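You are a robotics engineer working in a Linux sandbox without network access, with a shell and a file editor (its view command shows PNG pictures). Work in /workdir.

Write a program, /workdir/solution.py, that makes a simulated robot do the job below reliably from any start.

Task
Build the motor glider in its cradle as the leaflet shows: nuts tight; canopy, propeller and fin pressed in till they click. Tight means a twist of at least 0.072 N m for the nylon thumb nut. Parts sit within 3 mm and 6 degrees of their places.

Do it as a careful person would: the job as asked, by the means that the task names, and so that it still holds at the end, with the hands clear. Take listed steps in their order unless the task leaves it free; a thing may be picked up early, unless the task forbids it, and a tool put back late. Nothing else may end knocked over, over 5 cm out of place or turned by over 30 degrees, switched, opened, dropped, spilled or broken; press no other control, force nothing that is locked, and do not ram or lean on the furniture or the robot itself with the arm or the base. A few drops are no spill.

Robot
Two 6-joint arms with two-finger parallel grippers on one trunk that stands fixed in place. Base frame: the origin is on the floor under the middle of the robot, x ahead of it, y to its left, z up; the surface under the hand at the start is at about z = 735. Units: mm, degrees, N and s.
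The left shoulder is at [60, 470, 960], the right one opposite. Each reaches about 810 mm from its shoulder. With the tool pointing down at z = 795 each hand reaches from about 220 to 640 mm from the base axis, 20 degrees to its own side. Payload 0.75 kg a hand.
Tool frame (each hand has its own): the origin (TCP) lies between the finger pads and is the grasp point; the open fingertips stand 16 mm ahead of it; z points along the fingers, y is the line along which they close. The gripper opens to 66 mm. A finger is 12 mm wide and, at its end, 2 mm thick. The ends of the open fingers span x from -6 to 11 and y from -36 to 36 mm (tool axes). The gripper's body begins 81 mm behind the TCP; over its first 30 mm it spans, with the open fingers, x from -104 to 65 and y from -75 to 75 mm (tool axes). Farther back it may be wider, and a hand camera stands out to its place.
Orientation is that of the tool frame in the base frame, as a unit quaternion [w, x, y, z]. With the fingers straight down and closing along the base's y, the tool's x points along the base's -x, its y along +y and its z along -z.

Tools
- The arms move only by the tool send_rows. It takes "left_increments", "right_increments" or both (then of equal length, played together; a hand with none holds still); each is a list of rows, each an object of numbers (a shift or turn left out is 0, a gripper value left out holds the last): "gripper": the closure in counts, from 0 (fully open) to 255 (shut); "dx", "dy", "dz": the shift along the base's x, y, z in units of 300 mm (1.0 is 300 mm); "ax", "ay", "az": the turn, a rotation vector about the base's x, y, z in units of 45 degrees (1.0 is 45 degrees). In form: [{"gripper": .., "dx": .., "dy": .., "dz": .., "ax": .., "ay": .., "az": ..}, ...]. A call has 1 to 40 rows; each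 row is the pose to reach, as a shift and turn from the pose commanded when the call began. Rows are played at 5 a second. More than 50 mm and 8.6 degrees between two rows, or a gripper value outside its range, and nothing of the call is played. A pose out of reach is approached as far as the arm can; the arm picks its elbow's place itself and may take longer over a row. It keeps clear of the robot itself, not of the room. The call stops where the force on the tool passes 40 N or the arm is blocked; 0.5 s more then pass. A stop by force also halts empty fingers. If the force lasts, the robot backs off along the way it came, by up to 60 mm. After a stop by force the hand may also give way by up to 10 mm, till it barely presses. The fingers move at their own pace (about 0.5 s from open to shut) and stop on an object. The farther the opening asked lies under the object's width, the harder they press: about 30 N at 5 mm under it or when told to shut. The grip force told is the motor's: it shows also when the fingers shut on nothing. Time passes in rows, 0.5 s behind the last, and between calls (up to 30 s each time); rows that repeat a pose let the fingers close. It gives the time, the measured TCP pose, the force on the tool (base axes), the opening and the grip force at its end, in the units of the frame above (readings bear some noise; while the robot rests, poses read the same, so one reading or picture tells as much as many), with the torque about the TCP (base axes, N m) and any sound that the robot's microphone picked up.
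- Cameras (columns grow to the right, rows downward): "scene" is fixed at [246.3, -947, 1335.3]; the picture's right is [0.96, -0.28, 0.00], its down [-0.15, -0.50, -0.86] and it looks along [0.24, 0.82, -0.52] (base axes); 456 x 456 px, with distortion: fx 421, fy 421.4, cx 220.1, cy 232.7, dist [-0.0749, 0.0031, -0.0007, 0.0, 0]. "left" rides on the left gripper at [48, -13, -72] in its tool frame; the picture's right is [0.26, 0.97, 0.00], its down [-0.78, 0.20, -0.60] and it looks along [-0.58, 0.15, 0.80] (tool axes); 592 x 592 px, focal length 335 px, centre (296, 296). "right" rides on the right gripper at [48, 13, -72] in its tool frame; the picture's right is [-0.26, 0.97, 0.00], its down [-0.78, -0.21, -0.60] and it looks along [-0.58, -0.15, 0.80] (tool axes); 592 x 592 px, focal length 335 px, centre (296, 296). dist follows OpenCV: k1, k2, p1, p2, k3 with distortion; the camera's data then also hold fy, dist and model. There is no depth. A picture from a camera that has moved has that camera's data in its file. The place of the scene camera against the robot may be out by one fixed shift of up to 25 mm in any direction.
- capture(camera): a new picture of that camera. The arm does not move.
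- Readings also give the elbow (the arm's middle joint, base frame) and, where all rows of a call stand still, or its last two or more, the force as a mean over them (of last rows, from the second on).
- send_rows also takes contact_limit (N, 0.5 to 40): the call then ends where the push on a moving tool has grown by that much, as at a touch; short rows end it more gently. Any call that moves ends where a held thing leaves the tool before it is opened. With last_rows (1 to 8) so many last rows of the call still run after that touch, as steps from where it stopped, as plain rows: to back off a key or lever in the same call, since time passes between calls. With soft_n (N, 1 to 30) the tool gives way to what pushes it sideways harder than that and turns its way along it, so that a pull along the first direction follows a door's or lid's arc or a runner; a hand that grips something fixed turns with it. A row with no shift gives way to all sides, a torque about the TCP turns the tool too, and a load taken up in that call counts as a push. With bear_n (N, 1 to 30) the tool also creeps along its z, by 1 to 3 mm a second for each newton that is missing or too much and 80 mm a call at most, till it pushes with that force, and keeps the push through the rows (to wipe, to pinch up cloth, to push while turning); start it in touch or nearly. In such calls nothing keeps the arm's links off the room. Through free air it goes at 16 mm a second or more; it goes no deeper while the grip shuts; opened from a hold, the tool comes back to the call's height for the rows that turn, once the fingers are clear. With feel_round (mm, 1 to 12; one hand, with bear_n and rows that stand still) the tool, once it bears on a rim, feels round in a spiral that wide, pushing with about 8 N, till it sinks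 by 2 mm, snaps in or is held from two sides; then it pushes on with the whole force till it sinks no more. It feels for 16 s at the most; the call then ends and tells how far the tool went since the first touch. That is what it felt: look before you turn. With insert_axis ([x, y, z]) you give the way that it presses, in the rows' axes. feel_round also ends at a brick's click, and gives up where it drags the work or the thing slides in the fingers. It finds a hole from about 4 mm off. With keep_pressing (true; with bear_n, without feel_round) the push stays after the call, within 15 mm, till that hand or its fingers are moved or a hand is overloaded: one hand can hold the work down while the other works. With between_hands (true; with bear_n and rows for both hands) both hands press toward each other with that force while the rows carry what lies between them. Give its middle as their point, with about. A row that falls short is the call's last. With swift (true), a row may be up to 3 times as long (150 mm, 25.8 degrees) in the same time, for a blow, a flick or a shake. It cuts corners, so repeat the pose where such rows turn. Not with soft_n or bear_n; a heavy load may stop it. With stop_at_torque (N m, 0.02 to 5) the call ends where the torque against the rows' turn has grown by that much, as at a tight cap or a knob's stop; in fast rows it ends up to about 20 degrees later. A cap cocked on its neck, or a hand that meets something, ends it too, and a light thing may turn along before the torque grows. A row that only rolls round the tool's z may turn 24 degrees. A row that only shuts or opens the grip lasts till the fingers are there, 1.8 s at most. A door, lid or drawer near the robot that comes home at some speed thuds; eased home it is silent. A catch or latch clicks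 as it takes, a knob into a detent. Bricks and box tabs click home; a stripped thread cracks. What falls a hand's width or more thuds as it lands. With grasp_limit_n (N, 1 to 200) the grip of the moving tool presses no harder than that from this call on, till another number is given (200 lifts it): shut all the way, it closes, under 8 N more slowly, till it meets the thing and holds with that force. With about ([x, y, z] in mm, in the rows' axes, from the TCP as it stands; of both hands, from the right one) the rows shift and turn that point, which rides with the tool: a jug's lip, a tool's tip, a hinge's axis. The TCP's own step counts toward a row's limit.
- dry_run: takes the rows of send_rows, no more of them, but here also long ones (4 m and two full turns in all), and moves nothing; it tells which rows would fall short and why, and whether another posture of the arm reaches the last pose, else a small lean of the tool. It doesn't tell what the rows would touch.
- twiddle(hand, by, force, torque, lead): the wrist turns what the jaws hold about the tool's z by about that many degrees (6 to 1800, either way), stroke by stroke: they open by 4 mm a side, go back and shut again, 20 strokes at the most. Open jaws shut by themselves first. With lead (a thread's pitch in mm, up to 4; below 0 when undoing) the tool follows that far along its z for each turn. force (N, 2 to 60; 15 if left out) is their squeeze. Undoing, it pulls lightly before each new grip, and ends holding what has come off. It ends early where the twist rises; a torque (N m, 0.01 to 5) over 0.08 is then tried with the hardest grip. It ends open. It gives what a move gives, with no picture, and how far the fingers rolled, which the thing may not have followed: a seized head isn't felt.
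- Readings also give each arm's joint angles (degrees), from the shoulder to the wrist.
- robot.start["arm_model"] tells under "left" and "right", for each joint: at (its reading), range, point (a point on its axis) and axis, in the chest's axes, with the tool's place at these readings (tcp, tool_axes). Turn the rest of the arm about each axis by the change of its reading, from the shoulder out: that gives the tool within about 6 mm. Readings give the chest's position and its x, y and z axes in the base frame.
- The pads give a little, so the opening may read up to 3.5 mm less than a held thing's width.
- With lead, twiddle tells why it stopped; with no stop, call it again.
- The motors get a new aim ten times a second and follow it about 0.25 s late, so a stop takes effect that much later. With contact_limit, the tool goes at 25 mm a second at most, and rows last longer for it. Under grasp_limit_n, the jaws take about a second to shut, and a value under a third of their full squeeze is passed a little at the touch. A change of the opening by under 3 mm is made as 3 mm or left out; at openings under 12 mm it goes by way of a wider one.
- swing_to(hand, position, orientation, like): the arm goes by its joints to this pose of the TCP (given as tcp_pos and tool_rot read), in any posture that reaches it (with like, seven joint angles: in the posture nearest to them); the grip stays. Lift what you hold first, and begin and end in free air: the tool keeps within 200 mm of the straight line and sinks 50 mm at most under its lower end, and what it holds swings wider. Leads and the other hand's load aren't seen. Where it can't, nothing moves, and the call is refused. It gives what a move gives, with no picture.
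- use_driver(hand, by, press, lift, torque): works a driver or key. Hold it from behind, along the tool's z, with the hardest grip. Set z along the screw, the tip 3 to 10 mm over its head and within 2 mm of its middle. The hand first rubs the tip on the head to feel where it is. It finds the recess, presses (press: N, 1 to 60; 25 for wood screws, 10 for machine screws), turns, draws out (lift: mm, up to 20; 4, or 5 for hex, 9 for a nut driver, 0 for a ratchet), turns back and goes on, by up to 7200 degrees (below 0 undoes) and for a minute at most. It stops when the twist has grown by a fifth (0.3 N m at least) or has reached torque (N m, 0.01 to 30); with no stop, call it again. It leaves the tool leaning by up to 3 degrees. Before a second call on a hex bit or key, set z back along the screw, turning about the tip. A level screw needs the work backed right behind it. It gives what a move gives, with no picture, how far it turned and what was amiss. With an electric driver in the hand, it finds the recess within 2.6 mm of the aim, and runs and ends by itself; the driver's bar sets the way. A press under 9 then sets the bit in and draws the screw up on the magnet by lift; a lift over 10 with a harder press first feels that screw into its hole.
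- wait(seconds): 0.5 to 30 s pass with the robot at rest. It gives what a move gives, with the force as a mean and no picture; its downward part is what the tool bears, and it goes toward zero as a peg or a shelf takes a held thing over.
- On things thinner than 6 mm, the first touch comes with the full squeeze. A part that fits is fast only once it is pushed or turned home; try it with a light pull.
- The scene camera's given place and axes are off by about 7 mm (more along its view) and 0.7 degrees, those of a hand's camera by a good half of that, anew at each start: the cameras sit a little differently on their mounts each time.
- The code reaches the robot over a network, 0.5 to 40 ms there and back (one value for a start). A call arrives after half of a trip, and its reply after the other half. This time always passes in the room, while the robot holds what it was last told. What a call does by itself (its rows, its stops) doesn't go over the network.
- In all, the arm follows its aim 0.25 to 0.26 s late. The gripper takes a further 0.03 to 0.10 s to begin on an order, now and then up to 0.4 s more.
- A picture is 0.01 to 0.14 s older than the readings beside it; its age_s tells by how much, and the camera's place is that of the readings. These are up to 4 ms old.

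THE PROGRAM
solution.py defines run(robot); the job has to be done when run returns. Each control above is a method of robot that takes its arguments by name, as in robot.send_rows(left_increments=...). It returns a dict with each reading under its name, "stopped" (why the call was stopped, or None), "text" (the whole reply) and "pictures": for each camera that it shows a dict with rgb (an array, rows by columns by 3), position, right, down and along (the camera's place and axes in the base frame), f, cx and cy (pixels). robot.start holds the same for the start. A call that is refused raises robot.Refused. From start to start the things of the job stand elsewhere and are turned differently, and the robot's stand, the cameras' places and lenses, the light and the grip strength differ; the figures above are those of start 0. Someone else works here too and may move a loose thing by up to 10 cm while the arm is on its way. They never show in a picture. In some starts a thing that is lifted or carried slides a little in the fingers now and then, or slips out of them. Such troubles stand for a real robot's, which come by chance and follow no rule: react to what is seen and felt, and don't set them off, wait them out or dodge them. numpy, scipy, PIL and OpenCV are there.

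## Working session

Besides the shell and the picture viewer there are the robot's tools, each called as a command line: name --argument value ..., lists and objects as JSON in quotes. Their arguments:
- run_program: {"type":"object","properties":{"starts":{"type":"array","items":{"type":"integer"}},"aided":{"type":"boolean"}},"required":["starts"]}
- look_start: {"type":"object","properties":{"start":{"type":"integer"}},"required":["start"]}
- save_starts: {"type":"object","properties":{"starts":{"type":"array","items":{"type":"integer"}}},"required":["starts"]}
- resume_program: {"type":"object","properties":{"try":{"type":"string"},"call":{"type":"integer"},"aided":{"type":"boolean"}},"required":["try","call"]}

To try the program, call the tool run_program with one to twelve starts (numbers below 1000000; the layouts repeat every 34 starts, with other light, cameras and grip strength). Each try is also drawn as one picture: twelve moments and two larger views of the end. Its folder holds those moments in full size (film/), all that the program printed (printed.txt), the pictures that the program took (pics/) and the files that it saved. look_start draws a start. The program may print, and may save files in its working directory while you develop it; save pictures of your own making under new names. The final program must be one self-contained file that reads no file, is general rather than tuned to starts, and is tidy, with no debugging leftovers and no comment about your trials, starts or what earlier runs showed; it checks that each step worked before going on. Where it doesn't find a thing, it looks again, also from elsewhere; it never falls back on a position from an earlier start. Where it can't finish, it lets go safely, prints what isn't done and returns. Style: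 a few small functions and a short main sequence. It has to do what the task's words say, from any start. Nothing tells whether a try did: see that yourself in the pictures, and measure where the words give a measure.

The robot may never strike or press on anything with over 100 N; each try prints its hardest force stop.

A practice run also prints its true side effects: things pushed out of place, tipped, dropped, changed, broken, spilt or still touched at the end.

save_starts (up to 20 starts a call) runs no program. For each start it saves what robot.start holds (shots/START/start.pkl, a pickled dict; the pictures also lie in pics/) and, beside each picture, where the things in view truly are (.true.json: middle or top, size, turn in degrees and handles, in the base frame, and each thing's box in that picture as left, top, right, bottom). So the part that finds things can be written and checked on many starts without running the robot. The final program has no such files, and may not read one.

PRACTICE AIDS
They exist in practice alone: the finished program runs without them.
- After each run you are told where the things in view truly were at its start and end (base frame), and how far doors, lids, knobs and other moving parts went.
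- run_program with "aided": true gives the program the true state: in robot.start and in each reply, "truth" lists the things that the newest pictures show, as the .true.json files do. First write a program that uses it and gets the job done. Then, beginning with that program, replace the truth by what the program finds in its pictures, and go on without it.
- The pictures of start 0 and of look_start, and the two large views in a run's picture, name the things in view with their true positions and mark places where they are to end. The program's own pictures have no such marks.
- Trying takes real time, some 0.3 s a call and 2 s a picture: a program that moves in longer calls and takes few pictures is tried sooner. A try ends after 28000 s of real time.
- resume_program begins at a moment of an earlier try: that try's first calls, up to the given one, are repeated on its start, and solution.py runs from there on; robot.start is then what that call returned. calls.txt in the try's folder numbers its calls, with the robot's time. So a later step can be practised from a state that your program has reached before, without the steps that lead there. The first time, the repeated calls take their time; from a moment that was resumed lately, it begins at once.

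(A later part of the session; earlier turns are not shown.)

```bash
cd /workdir; cat src/d_arm.py src/e_kit.py
```

```text
from c_view import *  #DEV


# ---------------------------------------------------------------- the arms

UPPER_ARM, FOREARM, HAND = np.array([59.55, 0.0, 300.0]), 300.0, 199.8
LOWEST, HIGHEST = np.array([-120, -90, 18, -150, 12, -166]), np.array([120, 66, 160, 150, 120, 166])
STICTION = np.array([0.23, 0.42, 0.3, 0.07, 0.07, 0.07])
STIFFNESS = np.radians([43, 265, 227, 78, 37, 10.4]) * 1000
SCATTER = spread(0.8, 0.8, 0.8, 0.25, 0.25, 0.25)
ERROR_DOUBT = spread(40, 40, 8, 0.7, 0.7, 0.7, 0.7, 0.7, 0.7, 3, 3, 3, 1, 1, 1, 0.4, 0.4, 0.4, *np.sqrt(np.diag(SCATTER)))


def tool_for(joints):
    """The tool's pose, from the shoulder."""
    upper = rot(joints[0] * Z) @ rot(joints[1] * Y)
    fore = upper @ rot(joints[2] * Y)
    hand = fore @ rot(joints[3] * Z) @ rot(joints[4] * Y) @ rot(joints[5] * Z)
    return pose(upper @ UPPER_ARM + FOREARM * fore[:, 2] + HAND * hand[:, 2], hand)


def joints_for(tools):
    """Joint angles for one or many tool poses; out of reach the arm is stretched toward them."""
    wrist = tools[..., :3, 3] - HAND * tools[..., :3, 2]
    (x, y, z), far, upper, crook = np.moveaxis(wrist, -1, 0), norm(wrist, axis=-1), norm(UPPER_ARM), np.arctan2(*UPPER_ARM[::2])
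    waist = np.arctan2(y, x)
    shoulder = np.arctan2(np.hypot(x, y), z) - np.arccos(np.clip((far ** 2 + upper ** 2 - FOREARM ** 2) / (2 * upper * far), -1, 1)) - crook
    elbow = np.arccos(np.clip((far ** 2 - upper ** 2 - FOREARM ** 2) / (2 * upper * FOREARM), -1, 1)) + crook
    (cw, cp), (sw, sp) = np.cos([waist, shoulder + elbow])[..., None], np.sin([waist, shoulder + elbow])[..., None]
    out, side, up = cw * tools[..., 0, :3] + sw * tools[..., 1, :3], cw * tools[..., 1, :3] - sw * tools[..., 0, :3], tools[..., 2, :3]
    down, along = cp * out - sp * up, sp * out + cp * up
    return np.degrees(np.stack([waist, shoulder, elbow, np.arctan2(side[..., 2], down[..., 2]), np.arccos(np.clip(along[..., 2], -1, 1)),
                                np.arctan2(along[..., 1], -along[..., 0])], -1))


def strain(joints, slack=0):
    """How awkward a posture is: it grows near the joints' ends and as the arm stretches, and is inf out of reach."""
    spare = np.minimum(joints - LOWEST, HIGHEST - joints).min(-1) + slack
    return np.where(spare > 0, 8 / (np.abs(spare) + 4) + (np.maximum(52 - joints[..., 2], 0) / 12) ** 2, np.inf)


def slopes(function, values, about=None):
    """How the pose that a function gives changes with each of its values."""
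    here = function(values)
    return np.array([between(here, function(values + step), about) for step in 0.01 * np.eye(len(values))]).T / 0.01


def subdivided(path, shift=32.0, turn=7.0):
    """A path of joint angles in steps that move the tool by no more than these."""
    result = []
    for start, end in zip(path, path[1:]):
        tools = [tool_for(joints) for joints in np.linspace(start, end, 7)]
        steps = np.array([between(a, b) for a, b in zip(tools, tools[1:])])
        count = 6 * max(norm(steps[:, :3], axis=1).max() / shift, norm(steps[:, 3:], axis=1).max() / turn)
        result += list(np.linspace(start, end, int(count) + 2)[1:])
    return np.array(result)


def as_rows(steps):
    return [dict(zip(('dx', 'dy', 'dz', 'ax', 'ay', 'az'), step)) for step in (np.array(steps) / (300, 300, 300, 45, 45, 45)).tolist()]


def camera_of(picture):
    return pose(picture['position'], np.array([picture['right'], picture['down'], picture['along']]).T)


class Arm:
    """One arm with its hand and camera. It learns how its readings differ from where the hand truly is."""

    def __init__(self, robot, side, sounds):
        self.robot, self.side, self.sounds = robot, side, sounds
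        self.shoulder = np.add(robot.start['chest position'], robot.start['arm_model'][side]['point'][1])
        self.rest = np.array([-8 if side == 'left' else 8, -8, 95, 0, 85, 0])
        self.errors, self.error_doubt = np.zeros(24), ERROR_DOUBT.copy()
        self.read(robot.start)
        self.mount = self.nominal_mount = inv(tool_for(self.joints)) @ pose(-self.shoulder) @ camera_of(robot.start['pictures'][side])
        self.finger_views, self.looked_from, self.mounted, self.located = [], self.joints, False, False
        self.load = self.hold = self.aim = self.mat_colour = None

    def read(self, reply):
        w, *axis = reply[self.side + '_tool_rot']
        turn = 2 * np.degrees(np.arctan2(norm(axis), w)) * unit(np.array(axis))
        self.joints = joints_for(pose(reply[self.side + '_tcp_pos'] - self.shoulder, turn))
        self.gap, self.squeeze = reply[self.side + '_finger_gap'], reply[self.side + '_grip_force']
        self.force, self.clicked = np.array(reply[self.side + '_wrist_force']), self.listen(reply) > 0
        self.moment = np.array(reply[self.side + '_moment'])  #DEV
        return reply

    def listen(self, reply):
        """Notes how many more parts were heard to snap in than to pop out."""
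        heard = str(reply.get('heard'))
        clicks = len(re.findall('snap|click', heard)) - heard.count('pop')
        if clicks:
            self.sounds[reply['time']] = clicks
        return clicks

    def ends(self, errors):
        """What the errors put before and behind the chain of joints; the last six hold only near the present posture."""
        tip = errors[12:18] + errors[18:]
        return pose(self.shoulder - (520, 0, 747) + errors[:3], errors[3:6]), pose(tip[:3], tip[3:])

    def tool_at(self, joints, errors=None):
        errors = self.errors if errors is None else errors
        base, tip = self.ends(errors)
        return base @ tool_for(joints + errors[6:12]) @ tip

    def joints_at(self, tools):
        base, tip = self.ends(self.errors)
        return joints_for(inv(base) @ tools @ inv(tip)) - self.errors[6:12]

    @property
    def tool(self):
        return self.tool_at(self.joints)

    @property
    def hand(self):
        return fingers(self.gap), self.tool

    def cloud(self, gap):
        """Points over the hand and what it holds, in the tool's frame."""
        return np.r_[hand_cloud(gap)[0][::3], np.zeros((0, 3)) if self.load is None else apply(self.hold, self.load.cloud)]

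    @property
    def parked(self):
        return norm(self.joints - self.rest) < 6

    @property
    def board(self):
        """The board's pose in the robot's base frame."""
        return inv(self.ends(self.errors)[0] @ pose(-self.shoulder))

    def board_moved(self, shift, roughness=1.0):
        """Allows for a move of the board that is known only roughly."""
        levers = np.zeros((24, 3))
        levers[:2, :2], levers[:3, 2], levers[5, 2] = np.eye(2), np.radians(np.cross(Z, self.ends(self.errors)[0][:3, 3])), 1
        self.errors[:3] -= shift
        self.error_doubt = self.error_doubt + levers @ spread(*roughness * np.array([20, 15, 3])) @ levers.T

    # ------------------------------------------------------------ seeing

    def capture(self):
        reply = self.robot.capture(camera=self.side)
        self.listen(reply)
        return reply['pictures'][self.side]

    def camera_at(self, errors):
        return self.tool_at(self.joints, errors) @ self.mount

    def look(self, picture=None, landmarks=None):
        """Takes a picture, and improves the arm's calibration by what it shows of the board."""
        picture = picture or self.capture()
        kept = np.r_[np.ones(18), np.full(6, 0.97 * np.exp(-norm(self.joints - self.looked_from) / 40))]
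        self.errors, self.error_doubt, self.looked_from = kept * self.errors, np.outer(kept, kept) * self.error_doubt, self.joints
        self.error_doubt[18:, 18:] += (1 - kept[-1] ** 2) * SCATTER
        view, change = View(picture, self.camera_at(self.errors)), slopes(self.camera_at, self.errors)
        doubt = change @ self.error_doubt @ change.T + SCATTER
        if landmarks and (np.diag(doubt)[:3].max() > 7 ** 2 or np.diag(doubt)[3:].max() > 1.5 ** 2):
            doubt = view.find_board(landmarks, doubt, (fingers(self.gap - 6), self.tool))
        weight = view.fit_grid(doubt) if doubt is not None and self.mounted else None
        self.located = weight is not None
        if self.located:
            self.mat_colour = np.median(np.log(view.rgb[view.board_mask()] + 8), 0)
            self.calibrate(view.camera, inv(weight) + SCATTER / 100)
        view.camera, view.hand, view.mat_colour = self.camera_at(self.errors), self.hand, self.mat_colour
        return view

    def calibrate(self, camera, doubt):
        """Fits the errors to a pose that the camera is measured to have."""
        before = self.errors
        for _ in range(3):
            change = slopes(self.camera_at, self.errors)
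            gain = self.error_doubt @ change.T @ inv(change @ self.error_doubt @ change.T + doubt)
            self.errors = before + gain @ (between(self.camera_at(self.errors), camera) + change @ (self.errors - before))
        self.error_doubt = self.error_doubt - gain @ change @ self.error_doubt
        self.error_doubt = (self.error_doubt + self.error_doubt.T) / 2

    def find_fingers(self, picture):
        """Measures where the camera sits on the hand, from the fingers' outlines in this picture and the earlier ones."""
        view, shape, shifts = View(picture, self.nominal_mount), fingers(self.gap), corners(*3 * [np.linspace(-18, 18, 25)])
        scores, frames = view.contrasts(shape, pose(), shifts), [self.nominal_mount @ inv(self.mount)]
        self.finger_views.append((view, shape))
        for _ in range(10):
            shift = shifts[scores.argmax()]
            scores[norm(shifts - shift, axis=1) < 3] = 0
            frames.append(view.fit(shape, pose(shift), spread(4, 4, 4, 0.4, 0.4, 0.4), reaches=(6, 4, 2))[0])
        ratings = np.mean([[quality(view.fit(shape, frame, spread(*6 * [0.05]), reaches=[2])) for frame in frames]
                           for view, shape in self.finger_views], 0)
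        best = frames[ratings.argmax()]
        note('fingers', ratings[0], ratings.max(), between(pose(), best))  #DEV
        if ratings.max() > 0.7:
            if norm(between(frames[0], best)[:3]) > 2:
                self.error_doubt = ERROR_DOUBT.copy()
            self.mount, self.mounted = inv(best) @ self.nominal_mount, True

    # ------------------------------------------------------------ moving

    def holds(self):
        least = self.width / 4 if self.load.foam else self.width - 4.5
        return self.squeeze > 1 and least < self.gap < self.width + 3

    def rows(self, steps, gap=None, **options):
        """Sends shifts and turns from the pose last commanded, and gives the reason if the call was stopped."""
        rows = as_rows(steps)
        for row, opening in zip(rows, () if gap is None else np.broadcast_to(gap, len(rows))):
            row['gripper'] = int(np.clip((66.2 - opening) / 0.2612, 0, 255)) if opening else 255
        try:
            reply = self.read(self.robot.send_rows(**{self.side + '_increments': rows}, **options))
        except self.robot.Refused as refusal:
            raise Trouble(str(refusal)) from None
        if self.aim is not None:
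            self.aim = tool_for(self.joints) if reply['stopped'] else moved(self.aim, steps[-1])
        return reply['stopped'] or ''

    def step(self, steps, gap=None, **options):
        """Plays rows to their end. Foam that gives in the grip is reported as lost; then the rest is sent again."""
        start = tool_for(self.joints) if self.aim is None else self.aim
        stopped = self.rows(steps, gap, **options)
        if 'left the tool' in stopped and (self.load is None or self.holds()):
            rest, row = np.array([between(tool_for(self.joints), moved(start, step)) for step in steps]), int(re.search(r'\d+', stopped)[0])
            done = min(range(max(row - 3, 1), row + 1), key=lambda index: norm(rest[index - 1]))
            if done < len(rest):
                self.step(rest[done:], gap)
        elif stopped and 'reach' not in stopped and 'short' not in stopped:
            raise Trouble(stopped)

    def send(self, aims, gap=None, touching=False):
        """Sends joint angles. In free air the arm is taken to be where it was last sent; in touch its aim is kept track of."""
        start = tool_for(self.joints) if self.aim is None else self.aim
        self.aim = start if touching else None
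        self.step([between(start, tool_for(aim)) for aim in aims], gap)

    def play(self, path, gap=None):
        """Goes through joint angles from where the arm is now, a little ahead of them to overcome friction."""
        lead = STICTION * np.tanh(np.diff(np.vstack([self.joints, path]), axis=0) / 0.1)
        self.send(np.vstack([path + lead, path[-1] + lead[-1], path[-1]]), gap)

    def follow(self, path, gap=None):
        """Goes along a path of any length through free air."""
        path = subdivided([self.joints, *path])
        while len(path):
            turns = [norm(rotvec(tool_for(joints) @ inv(tool_for(self.joints)))) for joints in path[:36]]
            count = int(np.sum(np.maximum.accumulate(turns) < 150))
            self.play(path[:count], gap)
            path = path[count:]
            path = subdivided([self.joints, *path], 40, 8) if len(path) else path

    def glide(self, goal, gap=None):
        """Goes to a tool pose near by on a straight line."""
        start, change = self.tool, between(self.tool, goal)
        count = int(max(norm(change[:3]) / 10, norm(change[3:]) / 5)) + 1
        path = self.joints_at(np.array([moved(start, change * share) for share in np.linspace(0, 1, count + 1)[1:]]))
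        path[:, 2] = np.maximum(path[:, 2], 17)
        self.play(path, gap)

    def close_in(self, goal, straight, way=Z, gap=None):
        """Backs off and comes to a pose, on a straight line for the last stretch.

        The joints always arrive from the same side, so friction shifts them alike each time and a repeat makes up for it.
        """
        axes = self.ends(self.errors)[0][:3, :3]
        step, way = (between(self.tool, goal).reshape(2, 3) @ axes).ravel(), way @ axes
        aside = rot(self.joints[0] * Z) @ (-9, 8, 14) + 8 * (way - way[2] * Z)
        clear, top = max(straight + step[:3] @ way, 0) * way, step + np.r_[straight * way + aside, 0, 0, 0]
        start = np.r_[clear, 0, 0, 0]
        count = int(max(norm((top - start)[:3]) / 20, norm(top[3:]) / 4)) + 2
        rows = [start] * (1 + int(norm(clear) / 10)) if clear.any() else []
        rows = [row * (index + 1) / len(rows) for index, row in enumerate(rows)] + [*np.linspace(start, top, count)[1:], top, top]
        rows += [top - np.r_[share * aside, 0, 0, 0] for share in (0.3, 0.55, 0.8)]
        slow = min(straight, 18)
        heights = np.r_[np.arange(straight, slow, -7), np.linspace(slow, 0, int(slow / 3) + 2)]
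        rows += [step + np.r_[height * way, 0, 0, 0] for height in heights]
        self.step(rows, gap)

    def miss(self, goal, point):
        """How far a point that rides with the tool is from its mark at the goal, and how far the tool is turned."""
        return between(goal, self.tool, point)

    def pushing(self, tool, force, point):
        """The joint angles to aim for so that the tool, if it is held up at a pose, pushes with a force at a point."""
        joints = self.joints_at(tool)
        return joints + np.degrees(slopes(self.tool_at, joints, point)[:3].T @ force) / STIFFNESS

    def push(self, goal, force, point, rows=4):
        start, end = self.joints if self.aim is None else joints_for(self.aim), self.pushing(goal, force, point)
        count = max(rows, len(subdivided([start, end], 25, 5)))
        self.send([*np.linspace(start, end, count + 1)[1:], end], touching=True)

    def relax(self):
        """Takes back whatever the arm aims beyond where it is."""
        if self.aim is not None:
            self.send(subdivided([joints_for(self.aim), self.joints], 15, 3))

    def grip(self, gap, force=200):
        self.step([np.zeros(6)], gap, grasp_limit_n=force)
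from d_arm import *  #DEV


# ---------------------------------------------------------------- the parts and how to hold them

LEANS = range(-55, 56, 5)
SKEWS = list(itertools.product((0, -15, 15, -30, 30), (0, -12, 12)))
# Ranges of the logarithms of red to green, of green and of blue to green, each less that of the board's mat.
HUES = dict(yellow=((0.1, -1.2, -3), (0.72, 2, -0.72)), black=((0, -3, -0.4), (0.5, -0.45, 0.04)), blue=((-1, -3, 0.06), (0.25, 0.3, 1)),
            smoke=((-0.2, -3, -0.09), (0.24, -0.55, 0.2)), red=((0.75, -2, -0.45), (2, 0, 0)), orange=((0.54, -1.2, -1.05), (1.15, 0.3, -0.44)),
            white=((0.15, -0.7, -0.45), (0.55, 2, -0.1)), dark=((-0.2, -3, -0.4), (0.5, -0.55, 0.2)))
# Each part's colour, and that of its tips beyond some distance from its middle.
COLOURS = dict(battery=['yellow'], receiver=['black'], servo=['blue'], canopy=['smoke'], fin=['red'], nut=['orange'],
               propeller=['white', 'dark', 13.5], tailplane=['white', 'red', 62], wing=['white', 'red', 172])


def has_hue(tones, colour):
    low, high = HUES[colour]
    ratios = tones - tones[..., 1:2] * (1, 0, 1)
    return np.all((ratios > low) & (ratios < high), -1)


def coats(shape, colour, tips=None, reach=np.inf):
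    """Points on a part's surface, with their normals, by colour."""
    points = shape.scatter(0.1)
    out = np.abs(points[:, 0]) / reach
    return {'dark' if colour in ('black', 'smoke') else colour: points[out < 1.06], **({tips: points[out > 0.94]} if tips else {})}


def askew(tools, swing, tilt):
    """Tool poses swung about the upright and tilted sideways; a loose part lines up with the fingers as they shut."""
    result = pose(turn=swing * Z) @ tools @ moved(pose(), (0, 0, 0, tilt, 0, 0), PINCH)
    result[..., :3, 3] += (tools - result)[..., :3, :] @ np.r_[PINCH, 1]
    return result


def pinches(point, axis, width, leans, cost=0.0):
    """Tool poses in a part's frame that close along an axis on a point, each with the width held and a cost."""
    result = []
    for lean, across in itertools.product(leans, (axis, -axis)):
        along = rot(lean * axis) @ (X if axis[2] else -Z)
        turn = np.c_[np.cross(across, along), across, along]
        result.append((pose(point - turn @ PINCH, turn), width, cost))
    return result


def top_pinches(point, axis, width, cost=0.0):
    """Grips on what a box shows above its pocket; the more the hand leans, the higher its tips have to be."""
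    return [grip for lean in LEANS for grip in pinches(point + 3 * abs(np.sin(np.radians(lean))) * Z, axis, width, [lean], cost)]


def middle_pinches(size):
    return [grip for axis, width in zip((X, Y, Z), size) for grip in pinches(size[2] / 2 * Z, axis, width, range(0, 360, 15), 1)]


def box_pinches(size):
    return top_pinches(12.5 * Z, X, size[0]) + top_pinches(12.5 * Z, Y, size[1], 0.3) + middle_pinches(size)


def servo_pinches(horn):
    grips = top_pinches((0, 5, 13), X, 11) + top_pinches((0, 7.5, 13), X, 11, 0.5) + top_pinches(13.5 * Z, Y, 22) + middle_pinches((11, 22, 20))
    return [(hold, width, cost) for hold, width, cost in grips if horn.distance(apply(hold, hand_cloud(width)[0])).min() > 2.5]


def rests(shape):
    """The poses in which a shape lies on a level top at the origin, the upright one first."""
    planes, result = ConvexHull(shape.points).equations, []
    heights = -(planes[:, :3] @ shape.middle + planes[:, 3])
    for down in (-Z, X, -X, Y, -Y, Z):
        best = np.argmin(heights + 1000 * (planes[:, :3] @ down < 0.95))
        axis = np.cross(planes[best, :3], -Z)
        turn = rot(angle(planes[best, :3], -Z) * (unit(axis) if norm(axis) > 1e-6 else Y))
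        result.append(pose(heights[best] * Z - turn @ shape.middle, turn))
    return result


def spun(count, axis=Z, about=(0, 0, 0)):
    """The turns about an axis that leave a part looking the same."""
    return np.array([moved(pose(), np.r_[0, 0, 0, turn * axis], about) for turn in np.arange(count) * 360 / count])


class Part:
    """A piece of the kit. Its seat is in the fuselage's frame; it goes in against its way, and over its depth.

    After that it may have a thread to go down. Its crown is where a fingertip can press it home. Of its rests it can be
    put down on the steady ones. Foam gives under the fingers. Its twins are turns that make no difference, and its flips
    those that only its label tells apart.
    """

    def __init__(self, name, shape, seat, depth, grips, crown=None, twins=spun(1), home=None, steady=(0, 1, 2), way=Z, thread=0,
                 flips=1, clicks=False, foam=False, drops=False):
        self.name, self.shape, self.seat, self.depth, self.way, self.thread, self.clicks = name, shape, pose(seat), depth, way, thread, clicks
        self.grips, self.widths, self.costs = map(np.array, zip(*grips))
        self.rests, self.cloud, self.twins, self.flips = rests(shape), shape.cloud(6), twins, spun(flips, X, shape.middle)
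        self.steady = [self.rests[index] for index in steady]
        self.colour, self.coats = COLOURS[name][0], coats(shape, *COLOURS[name])
        self.vivid = self.colour in ('yellow', 'blue', 'orange')
        self.crown, self.home, self.foam, self.drops = crown, home, foam, drops
        self.frame, self.source, self.lost_at, self.grip, self.tries = home, home, None, 0, 0
        self.clicked = self.done = self.stuck = self.upset = False

    def lose(self, place, upset=False):
        """Forgets where the part is; if it was upset, it may lie any way up."""
        self.frame, self.lost_at, self.upset = None, place, self.upset or upset

    def shun(self):
        """Makes the grip last tried, and those like it, less likely to be chosen again."""
        self.costs = self.costs + 2 * (np.einsum('ijk,jk->i', self.grips[:, :3, :3], self.grips[self.grip, :3, :3]) > 2.93)


def propeller_pinches():
    """Grips on its spinner; with the hand turned the second way, the camera sees the blades edge-on."""
    grips = pinches((0, 17, -1), X, 26, range(-55, -14, 5))
    return [(hold, width, 2.5 * (index % 2)) for index, (hold, width, _) in enumerate(grips)]


def tailplane_pinches():
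    grips = pinches(1.3 * Z, Y, 59.3, range(-15, 16, 5)) + pinches(2.4 * Z, Y, 59.3, range(-15, 16, 5), 1)
    return grips + [grip for lean in range(-45, 46, 5) if abs(lean) > 15 for grip in pinches((1.3 + abs(lean) / 16) * Z, Y, 59.3, [lean], 2)]


def fin_pinches():
    """Grips on its faces and, for when it lies flat, on its edges."""
    grips, across = pinches((0, -3, 32), X, 5, LEANS), rot(16.7 * X) @ Y
    for side, lean in itertools.product((-1, 1), range(0, 56, 5)):
        grips += pinches(((lean / 16 - 1.2) * -side, -13.2, 49.5), across, 43.5, [side * lean + 90 * (1 - side)], 3)
    return grips


def kit():
    """The parts in the leaflet's order."""
    battery, receiver, servo = Shape([Solid(bevelled(16, 44, 20, 1.5), YELLOW)]), Shape([Solid(bevelled(14, 22, 20, 1.5), DARK)]), servo_shape()
    parts = [Part('battery', battery, (0, 136, 54), 10, box_pinches((16, 44, 20)), 20 * Z, spun(2), flips=2),
             Part('receiver', receiver, (0, 96, 54), 10, box_pinches((14, 22, 20)), 20 * Z, spun(2), flips=4)]
    parts += [Part('servo', servo, (0, y, 54), 10, servo_pinches(servo.solids[2]), (0, -5, 25.7)) for y in (-39, -71)]
    grips = [grip for y, z in ((0, 6), (-18, 6), (16, 6), (-34, 6), (28, 5), (8, 11), (-25, 11))
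             for grip in pinches((0, y, z), X, 42, LEANS, abs(y) / 12 + (z - 6) / 3)]
    parts.append(Part('canopy', canopy_shape(), (0, 123.3, DECK), 16, grips, (0, -5, 25.3), clicks=True))
    parts.append(Part('propeller', propeller_shape(), (0, 200, 56), 12, propeller_pinches(), None, spun(2, Y),
                      pose((2, 370, 21), 8.5 * Y), [0], way=Y, clicks=True))
    parts.append(Part('tailplane', tailplane_shape(), (0, -176, DECK), 4, tailplane_pinches(), (6, 0, 5), spun(2, Y, 2.5 * Z),
                      pose((20, -285, 10)), [0], foam=True, drops=True))
    parts.append(Part('fin', fin_shape(), (0, -176, 53), 16, fin_pinches(), home=pose((100, -385, 0)), steady=(1, 2), clicks=True, foam=True))
    grips = [grip for lean in range(-10, 31, 5) for grip in pinches((0, -33, 3.4 + abs(lean - 9) / 14), X, 32, [lean])]
    parts.append(Part('wing', WING, (0, 28, 80), 20, grips, 9 * Z, home=WING_HOME, steady=[0], foam=True))
    grips = pinches(7.5 * Z, Y, 15.5, range(-135, 136, 5)) + pinches(6 * Z, Z, 12, range(0, 360, 15), 1)
    return parts + [Part('nut', nut_shape(), (0, y, 89), 7, grips, twins=spun(24), thread=4) for y in STUDS]
```

```bash
cd /workdir; cat src/f_plan.py
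```

```text
from e_kit import *  #DEV


# ---------------------------------------------------------------- planning

Carry = collections.namedtuple('Carry', 'arm grip start take gap end last')


def room(things, points, slack=0.0):
    """The least room between some points and the things."""
    return min(shape.distance(apply(inv(frame), points), np.broadcast_to(slack, len(points))) for shape, frame in things)


def assembled(parts):
    """The fuselage with these parts in their seats."""
    shapes = [FUSELAGE] + [part.shape.at(part.seat) for part in parts]
    return Shape([solid for shape in shapes for solid in shape.solids], [mark for shape in shapes for mark in shape.marks])


class Bench:
    """The arms and what is known of the things on the table."""

    def __init__(self, robot):
        self.robot, self.sounds = robot, {}
        self.arms = [Arm(robot, side, self.sounds) for side in ('left', 'right')]
        self.parts, self.glider, self.fuselage, self.board_home, self.upset = kit(), FUSELAGE, FUSELAGE_HOME, None, 0

    def other(self, arm):
        return self.arms[arm is self.arms[0]]

    def board_place(self):
        return np.mean([arm.board[:3, 3] for arm in self.arms], 0)

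    def board_distance(self):
        return self.board_place()[0]

    def set_done(self, part, done):
        part.done = done
        self.glider = assembled([part for part in self.parts if part.done])

    def unsnapped(self):
        """How many of the parts that have clicked in were heard to pop out again."""
        return sum(part.clicked for part in self.parts) - sum(self.sounds.values())

    def things(self, but=None):
        away = [but] + [arm.load for arm in self.arms]
        lying = [(part.shape, part.frame) for part in self.parts if part not in away and not part.done and part.frame is not None]
        return [(STANDS, pose()), (self.glider, self.fuselage)] + lying

    def obstacles(self, but=None):
        return [(GROUND, pose()), (BEAM, inv(self.arms[0].board))] + self.things(but)

    def landmarks(self):
        """The big things by which the board is known."""
        shapes = [shape.at(frame) for shape, frame in self.things() if shape is self.glider or shape is WING]
        return Shape([solid for shape in shapes for solid in shape.solids], [MAT] + shapes[0].marks[:3])

    def opening(self, part, frame, hold, width, leeway=0):
        """How far the fingers can open to come down round a part that lies at a frame, or None.

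        They touch nothing, or graze loose parts by no more than the leeway, and the stands and the glider by less.
        """
        things, tool = self.obstacles(part), frame @ hold
        for gap in np.minimum(width + np.array([1.5, 22, 14, 10, 7]), 66):
            (points, slack), wide = hand_cloud(gap), gap > width + 2
            points, lifts = apply(tool, points), (6, 14, 24, 36) if wide else ()
            points, slack = np.vstack([points] + [points[::3] + lift * Z for lift in lifts]), np.r_[slack, np.tile(slack[::3], len(lifts))]
            free = all(room([thing], points, slack) > max(gap - width, 5) / 10 - leeway * share
                       for thing, share in zip(things, itertools.chain((0, 0, 0.4, 0.4), itertools.repeat(1))))
            if not wide and not free:
                break
            if wide and free and (part.foam or room([(part.shape, frame)], points) > 2 - leeway / 3):
                return gap
        return None

    def headroom(self, points, but=None):
        """How far some points have to be lifted to be well clear of the things."""
        return next((lift for lift in range(0, 84, 6) if room(self.things(but), points + lift * Z) > 12), 84)

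    def way_out(self, arm):
        """The least shift that takes a part just gripped from under whatever overhangs it."""
        points, things = apply(arm.tool, arm.cloud(arm.gap)) + 4 * Z, self.things()
        least = min(room(things, points), 2) - 1
        for shift in sorted(corners(*2 * [np.arange(-42, 43, 6)], [0]), key=norm):
            if all(room(things, points + shift + lift * Z) > 1.5 for lift in range(arm.load.depth + 4, 80, 10)):
                if all(room(things, points + share * shift) > least for share in (0.25, 0.5, 0.75, 1)):
                    return shift
        return np.zeros(3)

    def hold_costs(self, part, frames, way=Z, skew=(0, 0)):
        """How awkward each grip is for each arm with the part at each frame; inf where it is out of reach."""
        tools = askew(np.asarray(frames)[:, None] @ part.grips, *skew)
        leans = np.degrees(np.arccos(np.clip(-tools[..., 2, 2], -1, 1)))
        fair = leans < np.where(tools[..., 2, 0] > 0, 46, 56)
        costs = np.full((len(frames), len(self.arms), len(part.grips)), np.inf, 'f4')
        for index, arm in enumerate(self.arms):
            strains = [strain(arm.joints_at(pose(way * height) @ tools[fair])) for height in (0, part.depth + 8)]
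            costs[:, index][fair] = (leans[fair] / 25) ** 2 + np.maximum(*strains)
        return costs + part.costs + norm(skew) / 3

    def spots(self, part, beyond):
        """Free places for putting a part down, that far from the board's middle line or more, and how crowded each is."""
        half = norm(part.shape.high - part.shape.low) / 2
        places = corners(np.arange(-145, 130, 15), [y for y in range(-420, 421, 30) if abs(y) >= beyond], [0])
        things = self.things(part) + [(assembled(self.parts), self.fuselage)]
        free = np.min([solid.distance(apply(inv(frame), places + lift * Z)) for shape, frame in things for solid in shape.solids
                       for lift in (8, 50, 90)], 0)
        free = np.minimum(np.minimum(free, 70), (BOARD_HALF - np.abs(places[:, :2])).min(1) + 8) - half
        chosen = []
        for index in np.argsort(-free):
            if free[index] > 6 and all(norm(places[index] - places[other]) > 70 for other in chosen):
                chosen.append(index)
        return places[chosen], 25 / (free[chosen] + 10)

    def lays(self, part, rests, beyond=0):
        """Frames in which a part could be put down, and how crowded each is."""
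        places, crowded = self.spots(part, beyond)
        frames = [pose(place, turn * Z) @ rest for place in places for turn in range(0, 360, 30) for rest in rests]
        return np.reshape(frames, (-1, 4, 4)), np.repeat(crowded, 12 * len(rests))

    def stops(self, part, rests, beyond=0):
        """Frames in which a part could be put down, and the costs of holding it there."""
        frames, crowded = self.lays(part, rests, beyond)
        return frames, self.hold_costs(part, frames) + crowded[:, None, None]

    def chain(self, part, takes, goals, stops=None, leeway=0):
        """The cheapest way to one of the goals, with up to two stops: its cost and its first carry, or None.

        Takes are the ways to pick the part up, as (frame, skew) with the costs of each grip; those found blocked are struck out.
        """
        (starts, first), ends = takes, len(goals[0])
        frames, costs = goals if stops is None else map(np.concatenate, zip(goals, stops))
        free = functools.cache(lambda node, grip: self.opening(part, frames[node], part.grips[grip], part.widths[grip]))
        while True:
            onward, stages = np.where(np.arange(len(frames)) < ends, 0, np.inf), []
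            for _ in range(3):
                totals = costs + onward[:, None, None]
                stages.append((totals.argmin(0), costs + totals.min(0)))
                onward = np.minimum(onward, stages[-1][1].min((1, 2)) + 4)
            totals = first + totals.min(0)
            for start, arm, grip in zip(*np.unravel_index(np.argsort(totals, None)[:np.isfinite(totals).sum()], totals.shape)):
                frame, skew = starts[start]
                take = inv(frame) @ askew(frame @ part.grips[grip], *skew)
                if gap := self.opening(part, frame, take, part.widths[grip], leeway):
                    break
                first[start, :, grip] = np.inf
            else:
                return None
            node = stages.pop()[0][arm, grip]
            carry, needs = Carry(self.arms[arm], grip, frame, take, gap, frames[node], node < ends), [(node, grip)]
            while node >= ends:
                targets, finish = stages.pop()
                hold = np.unravel_index(finish[node].argmin(), finish[node].shape)
                needs += [(node, hold[1]), (targets[hold], hold[1])]
                node = targets[hold]
            blocked = [need for need in needs if not free(*need)]
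            if not blocked:
                return totals[start, arm, grip], carry
            for node, grip in blocked:
                costs[node, :, grip] = np.inf

    def takes(self, part, skews=SKEWS):
        frames = part.frame @ part.twins
        return [(frame, skew) for skew in skews for frame in frames], np.concatenate([self.hold_costs(part, frames, Z, skew) for skew in skews])

    def seats(self, part):
        frames = self.fuselage @ part.seat @ part.twins
        return frames, 2 * self.hold_costs(part, frames, part.way)

    def plan(self, part, aside=False, leeway=0):
        """The next carry toward a part's seat or to a place aside, by way of free places where that is much easier, or None."""
        takes, goals = self.takes(part), self.stops(part, part.steady[:1], 270) if aside else self.seats(part)
        best = self.chain(part, takes, goals, None, leeway)
        for rests, fair in ((part.steady[:1], 8), (part.steady, 1000)):
            if best is None or (best[0] > fair and (part.home is None or part.upset)):
                best = self.chain(part, takes, goals, self.stops(part, rests), leeway)

    def stays_in_reach(self, part):
        """Whether a part will still be easy to take when the parts before it have been built in."""
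        glider, self.glider = self.glider, assembled(self.parts[:self.parts.index(part)])
        best = self.chain(part, self.takes(part, SKEWS[:1]), self.seats(part))
        self.glider = glider
        return best is not None and best[0] < 9

    def route(self, arm, goal, gap):
        """Joint angles that lead to the goal's, over whatever is in the way."""
        points = arm.cloud(gap)

        def clearance(joints):
            return room(self.obstacles(), apply(arm.tool_at(joints), points))

        needed = min(20, clearance(arm.joints) - 1, clearance(goal) - 1)
        for lift in (0, 4, 8, 14, 22, 32):
            up = np.array([0, -lift, 0, 0, 0, 0])
            path = [arm.joints + up, goal + up, goal] if lift else [goal]
            over = subdivided([arm.joints + up, goal + up], 15, 6)
            if all(clearance(joints) > (20 if lift else needed) for joints in over):
                break
        return path

    def travel(self, arm, goal, gap=None):
        """Takes a hand to a pose in free air; the other hand makes way first."""
        other = self.other(arm)
        if other.aim is None and min(norm((other.tool - tool)[:2, 3]) for tool in np.linspace(arm.tool, goal, 6)) < 400:
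            self.park(other)
        joints = np.clip(arm.joints_at(goal), LOWEST - 4, HIGHEST + 4)
        arm.follow(self.route(arm, joints, arm.gap if gap is None else max(gap, arm.gap)), gap)

    def park(self, *arms):
        for arm in arms:
            if not arm.parked:
                arm.follow(self.route(arm, arm.rest, 66), 66 if arm.load is None else None)
```

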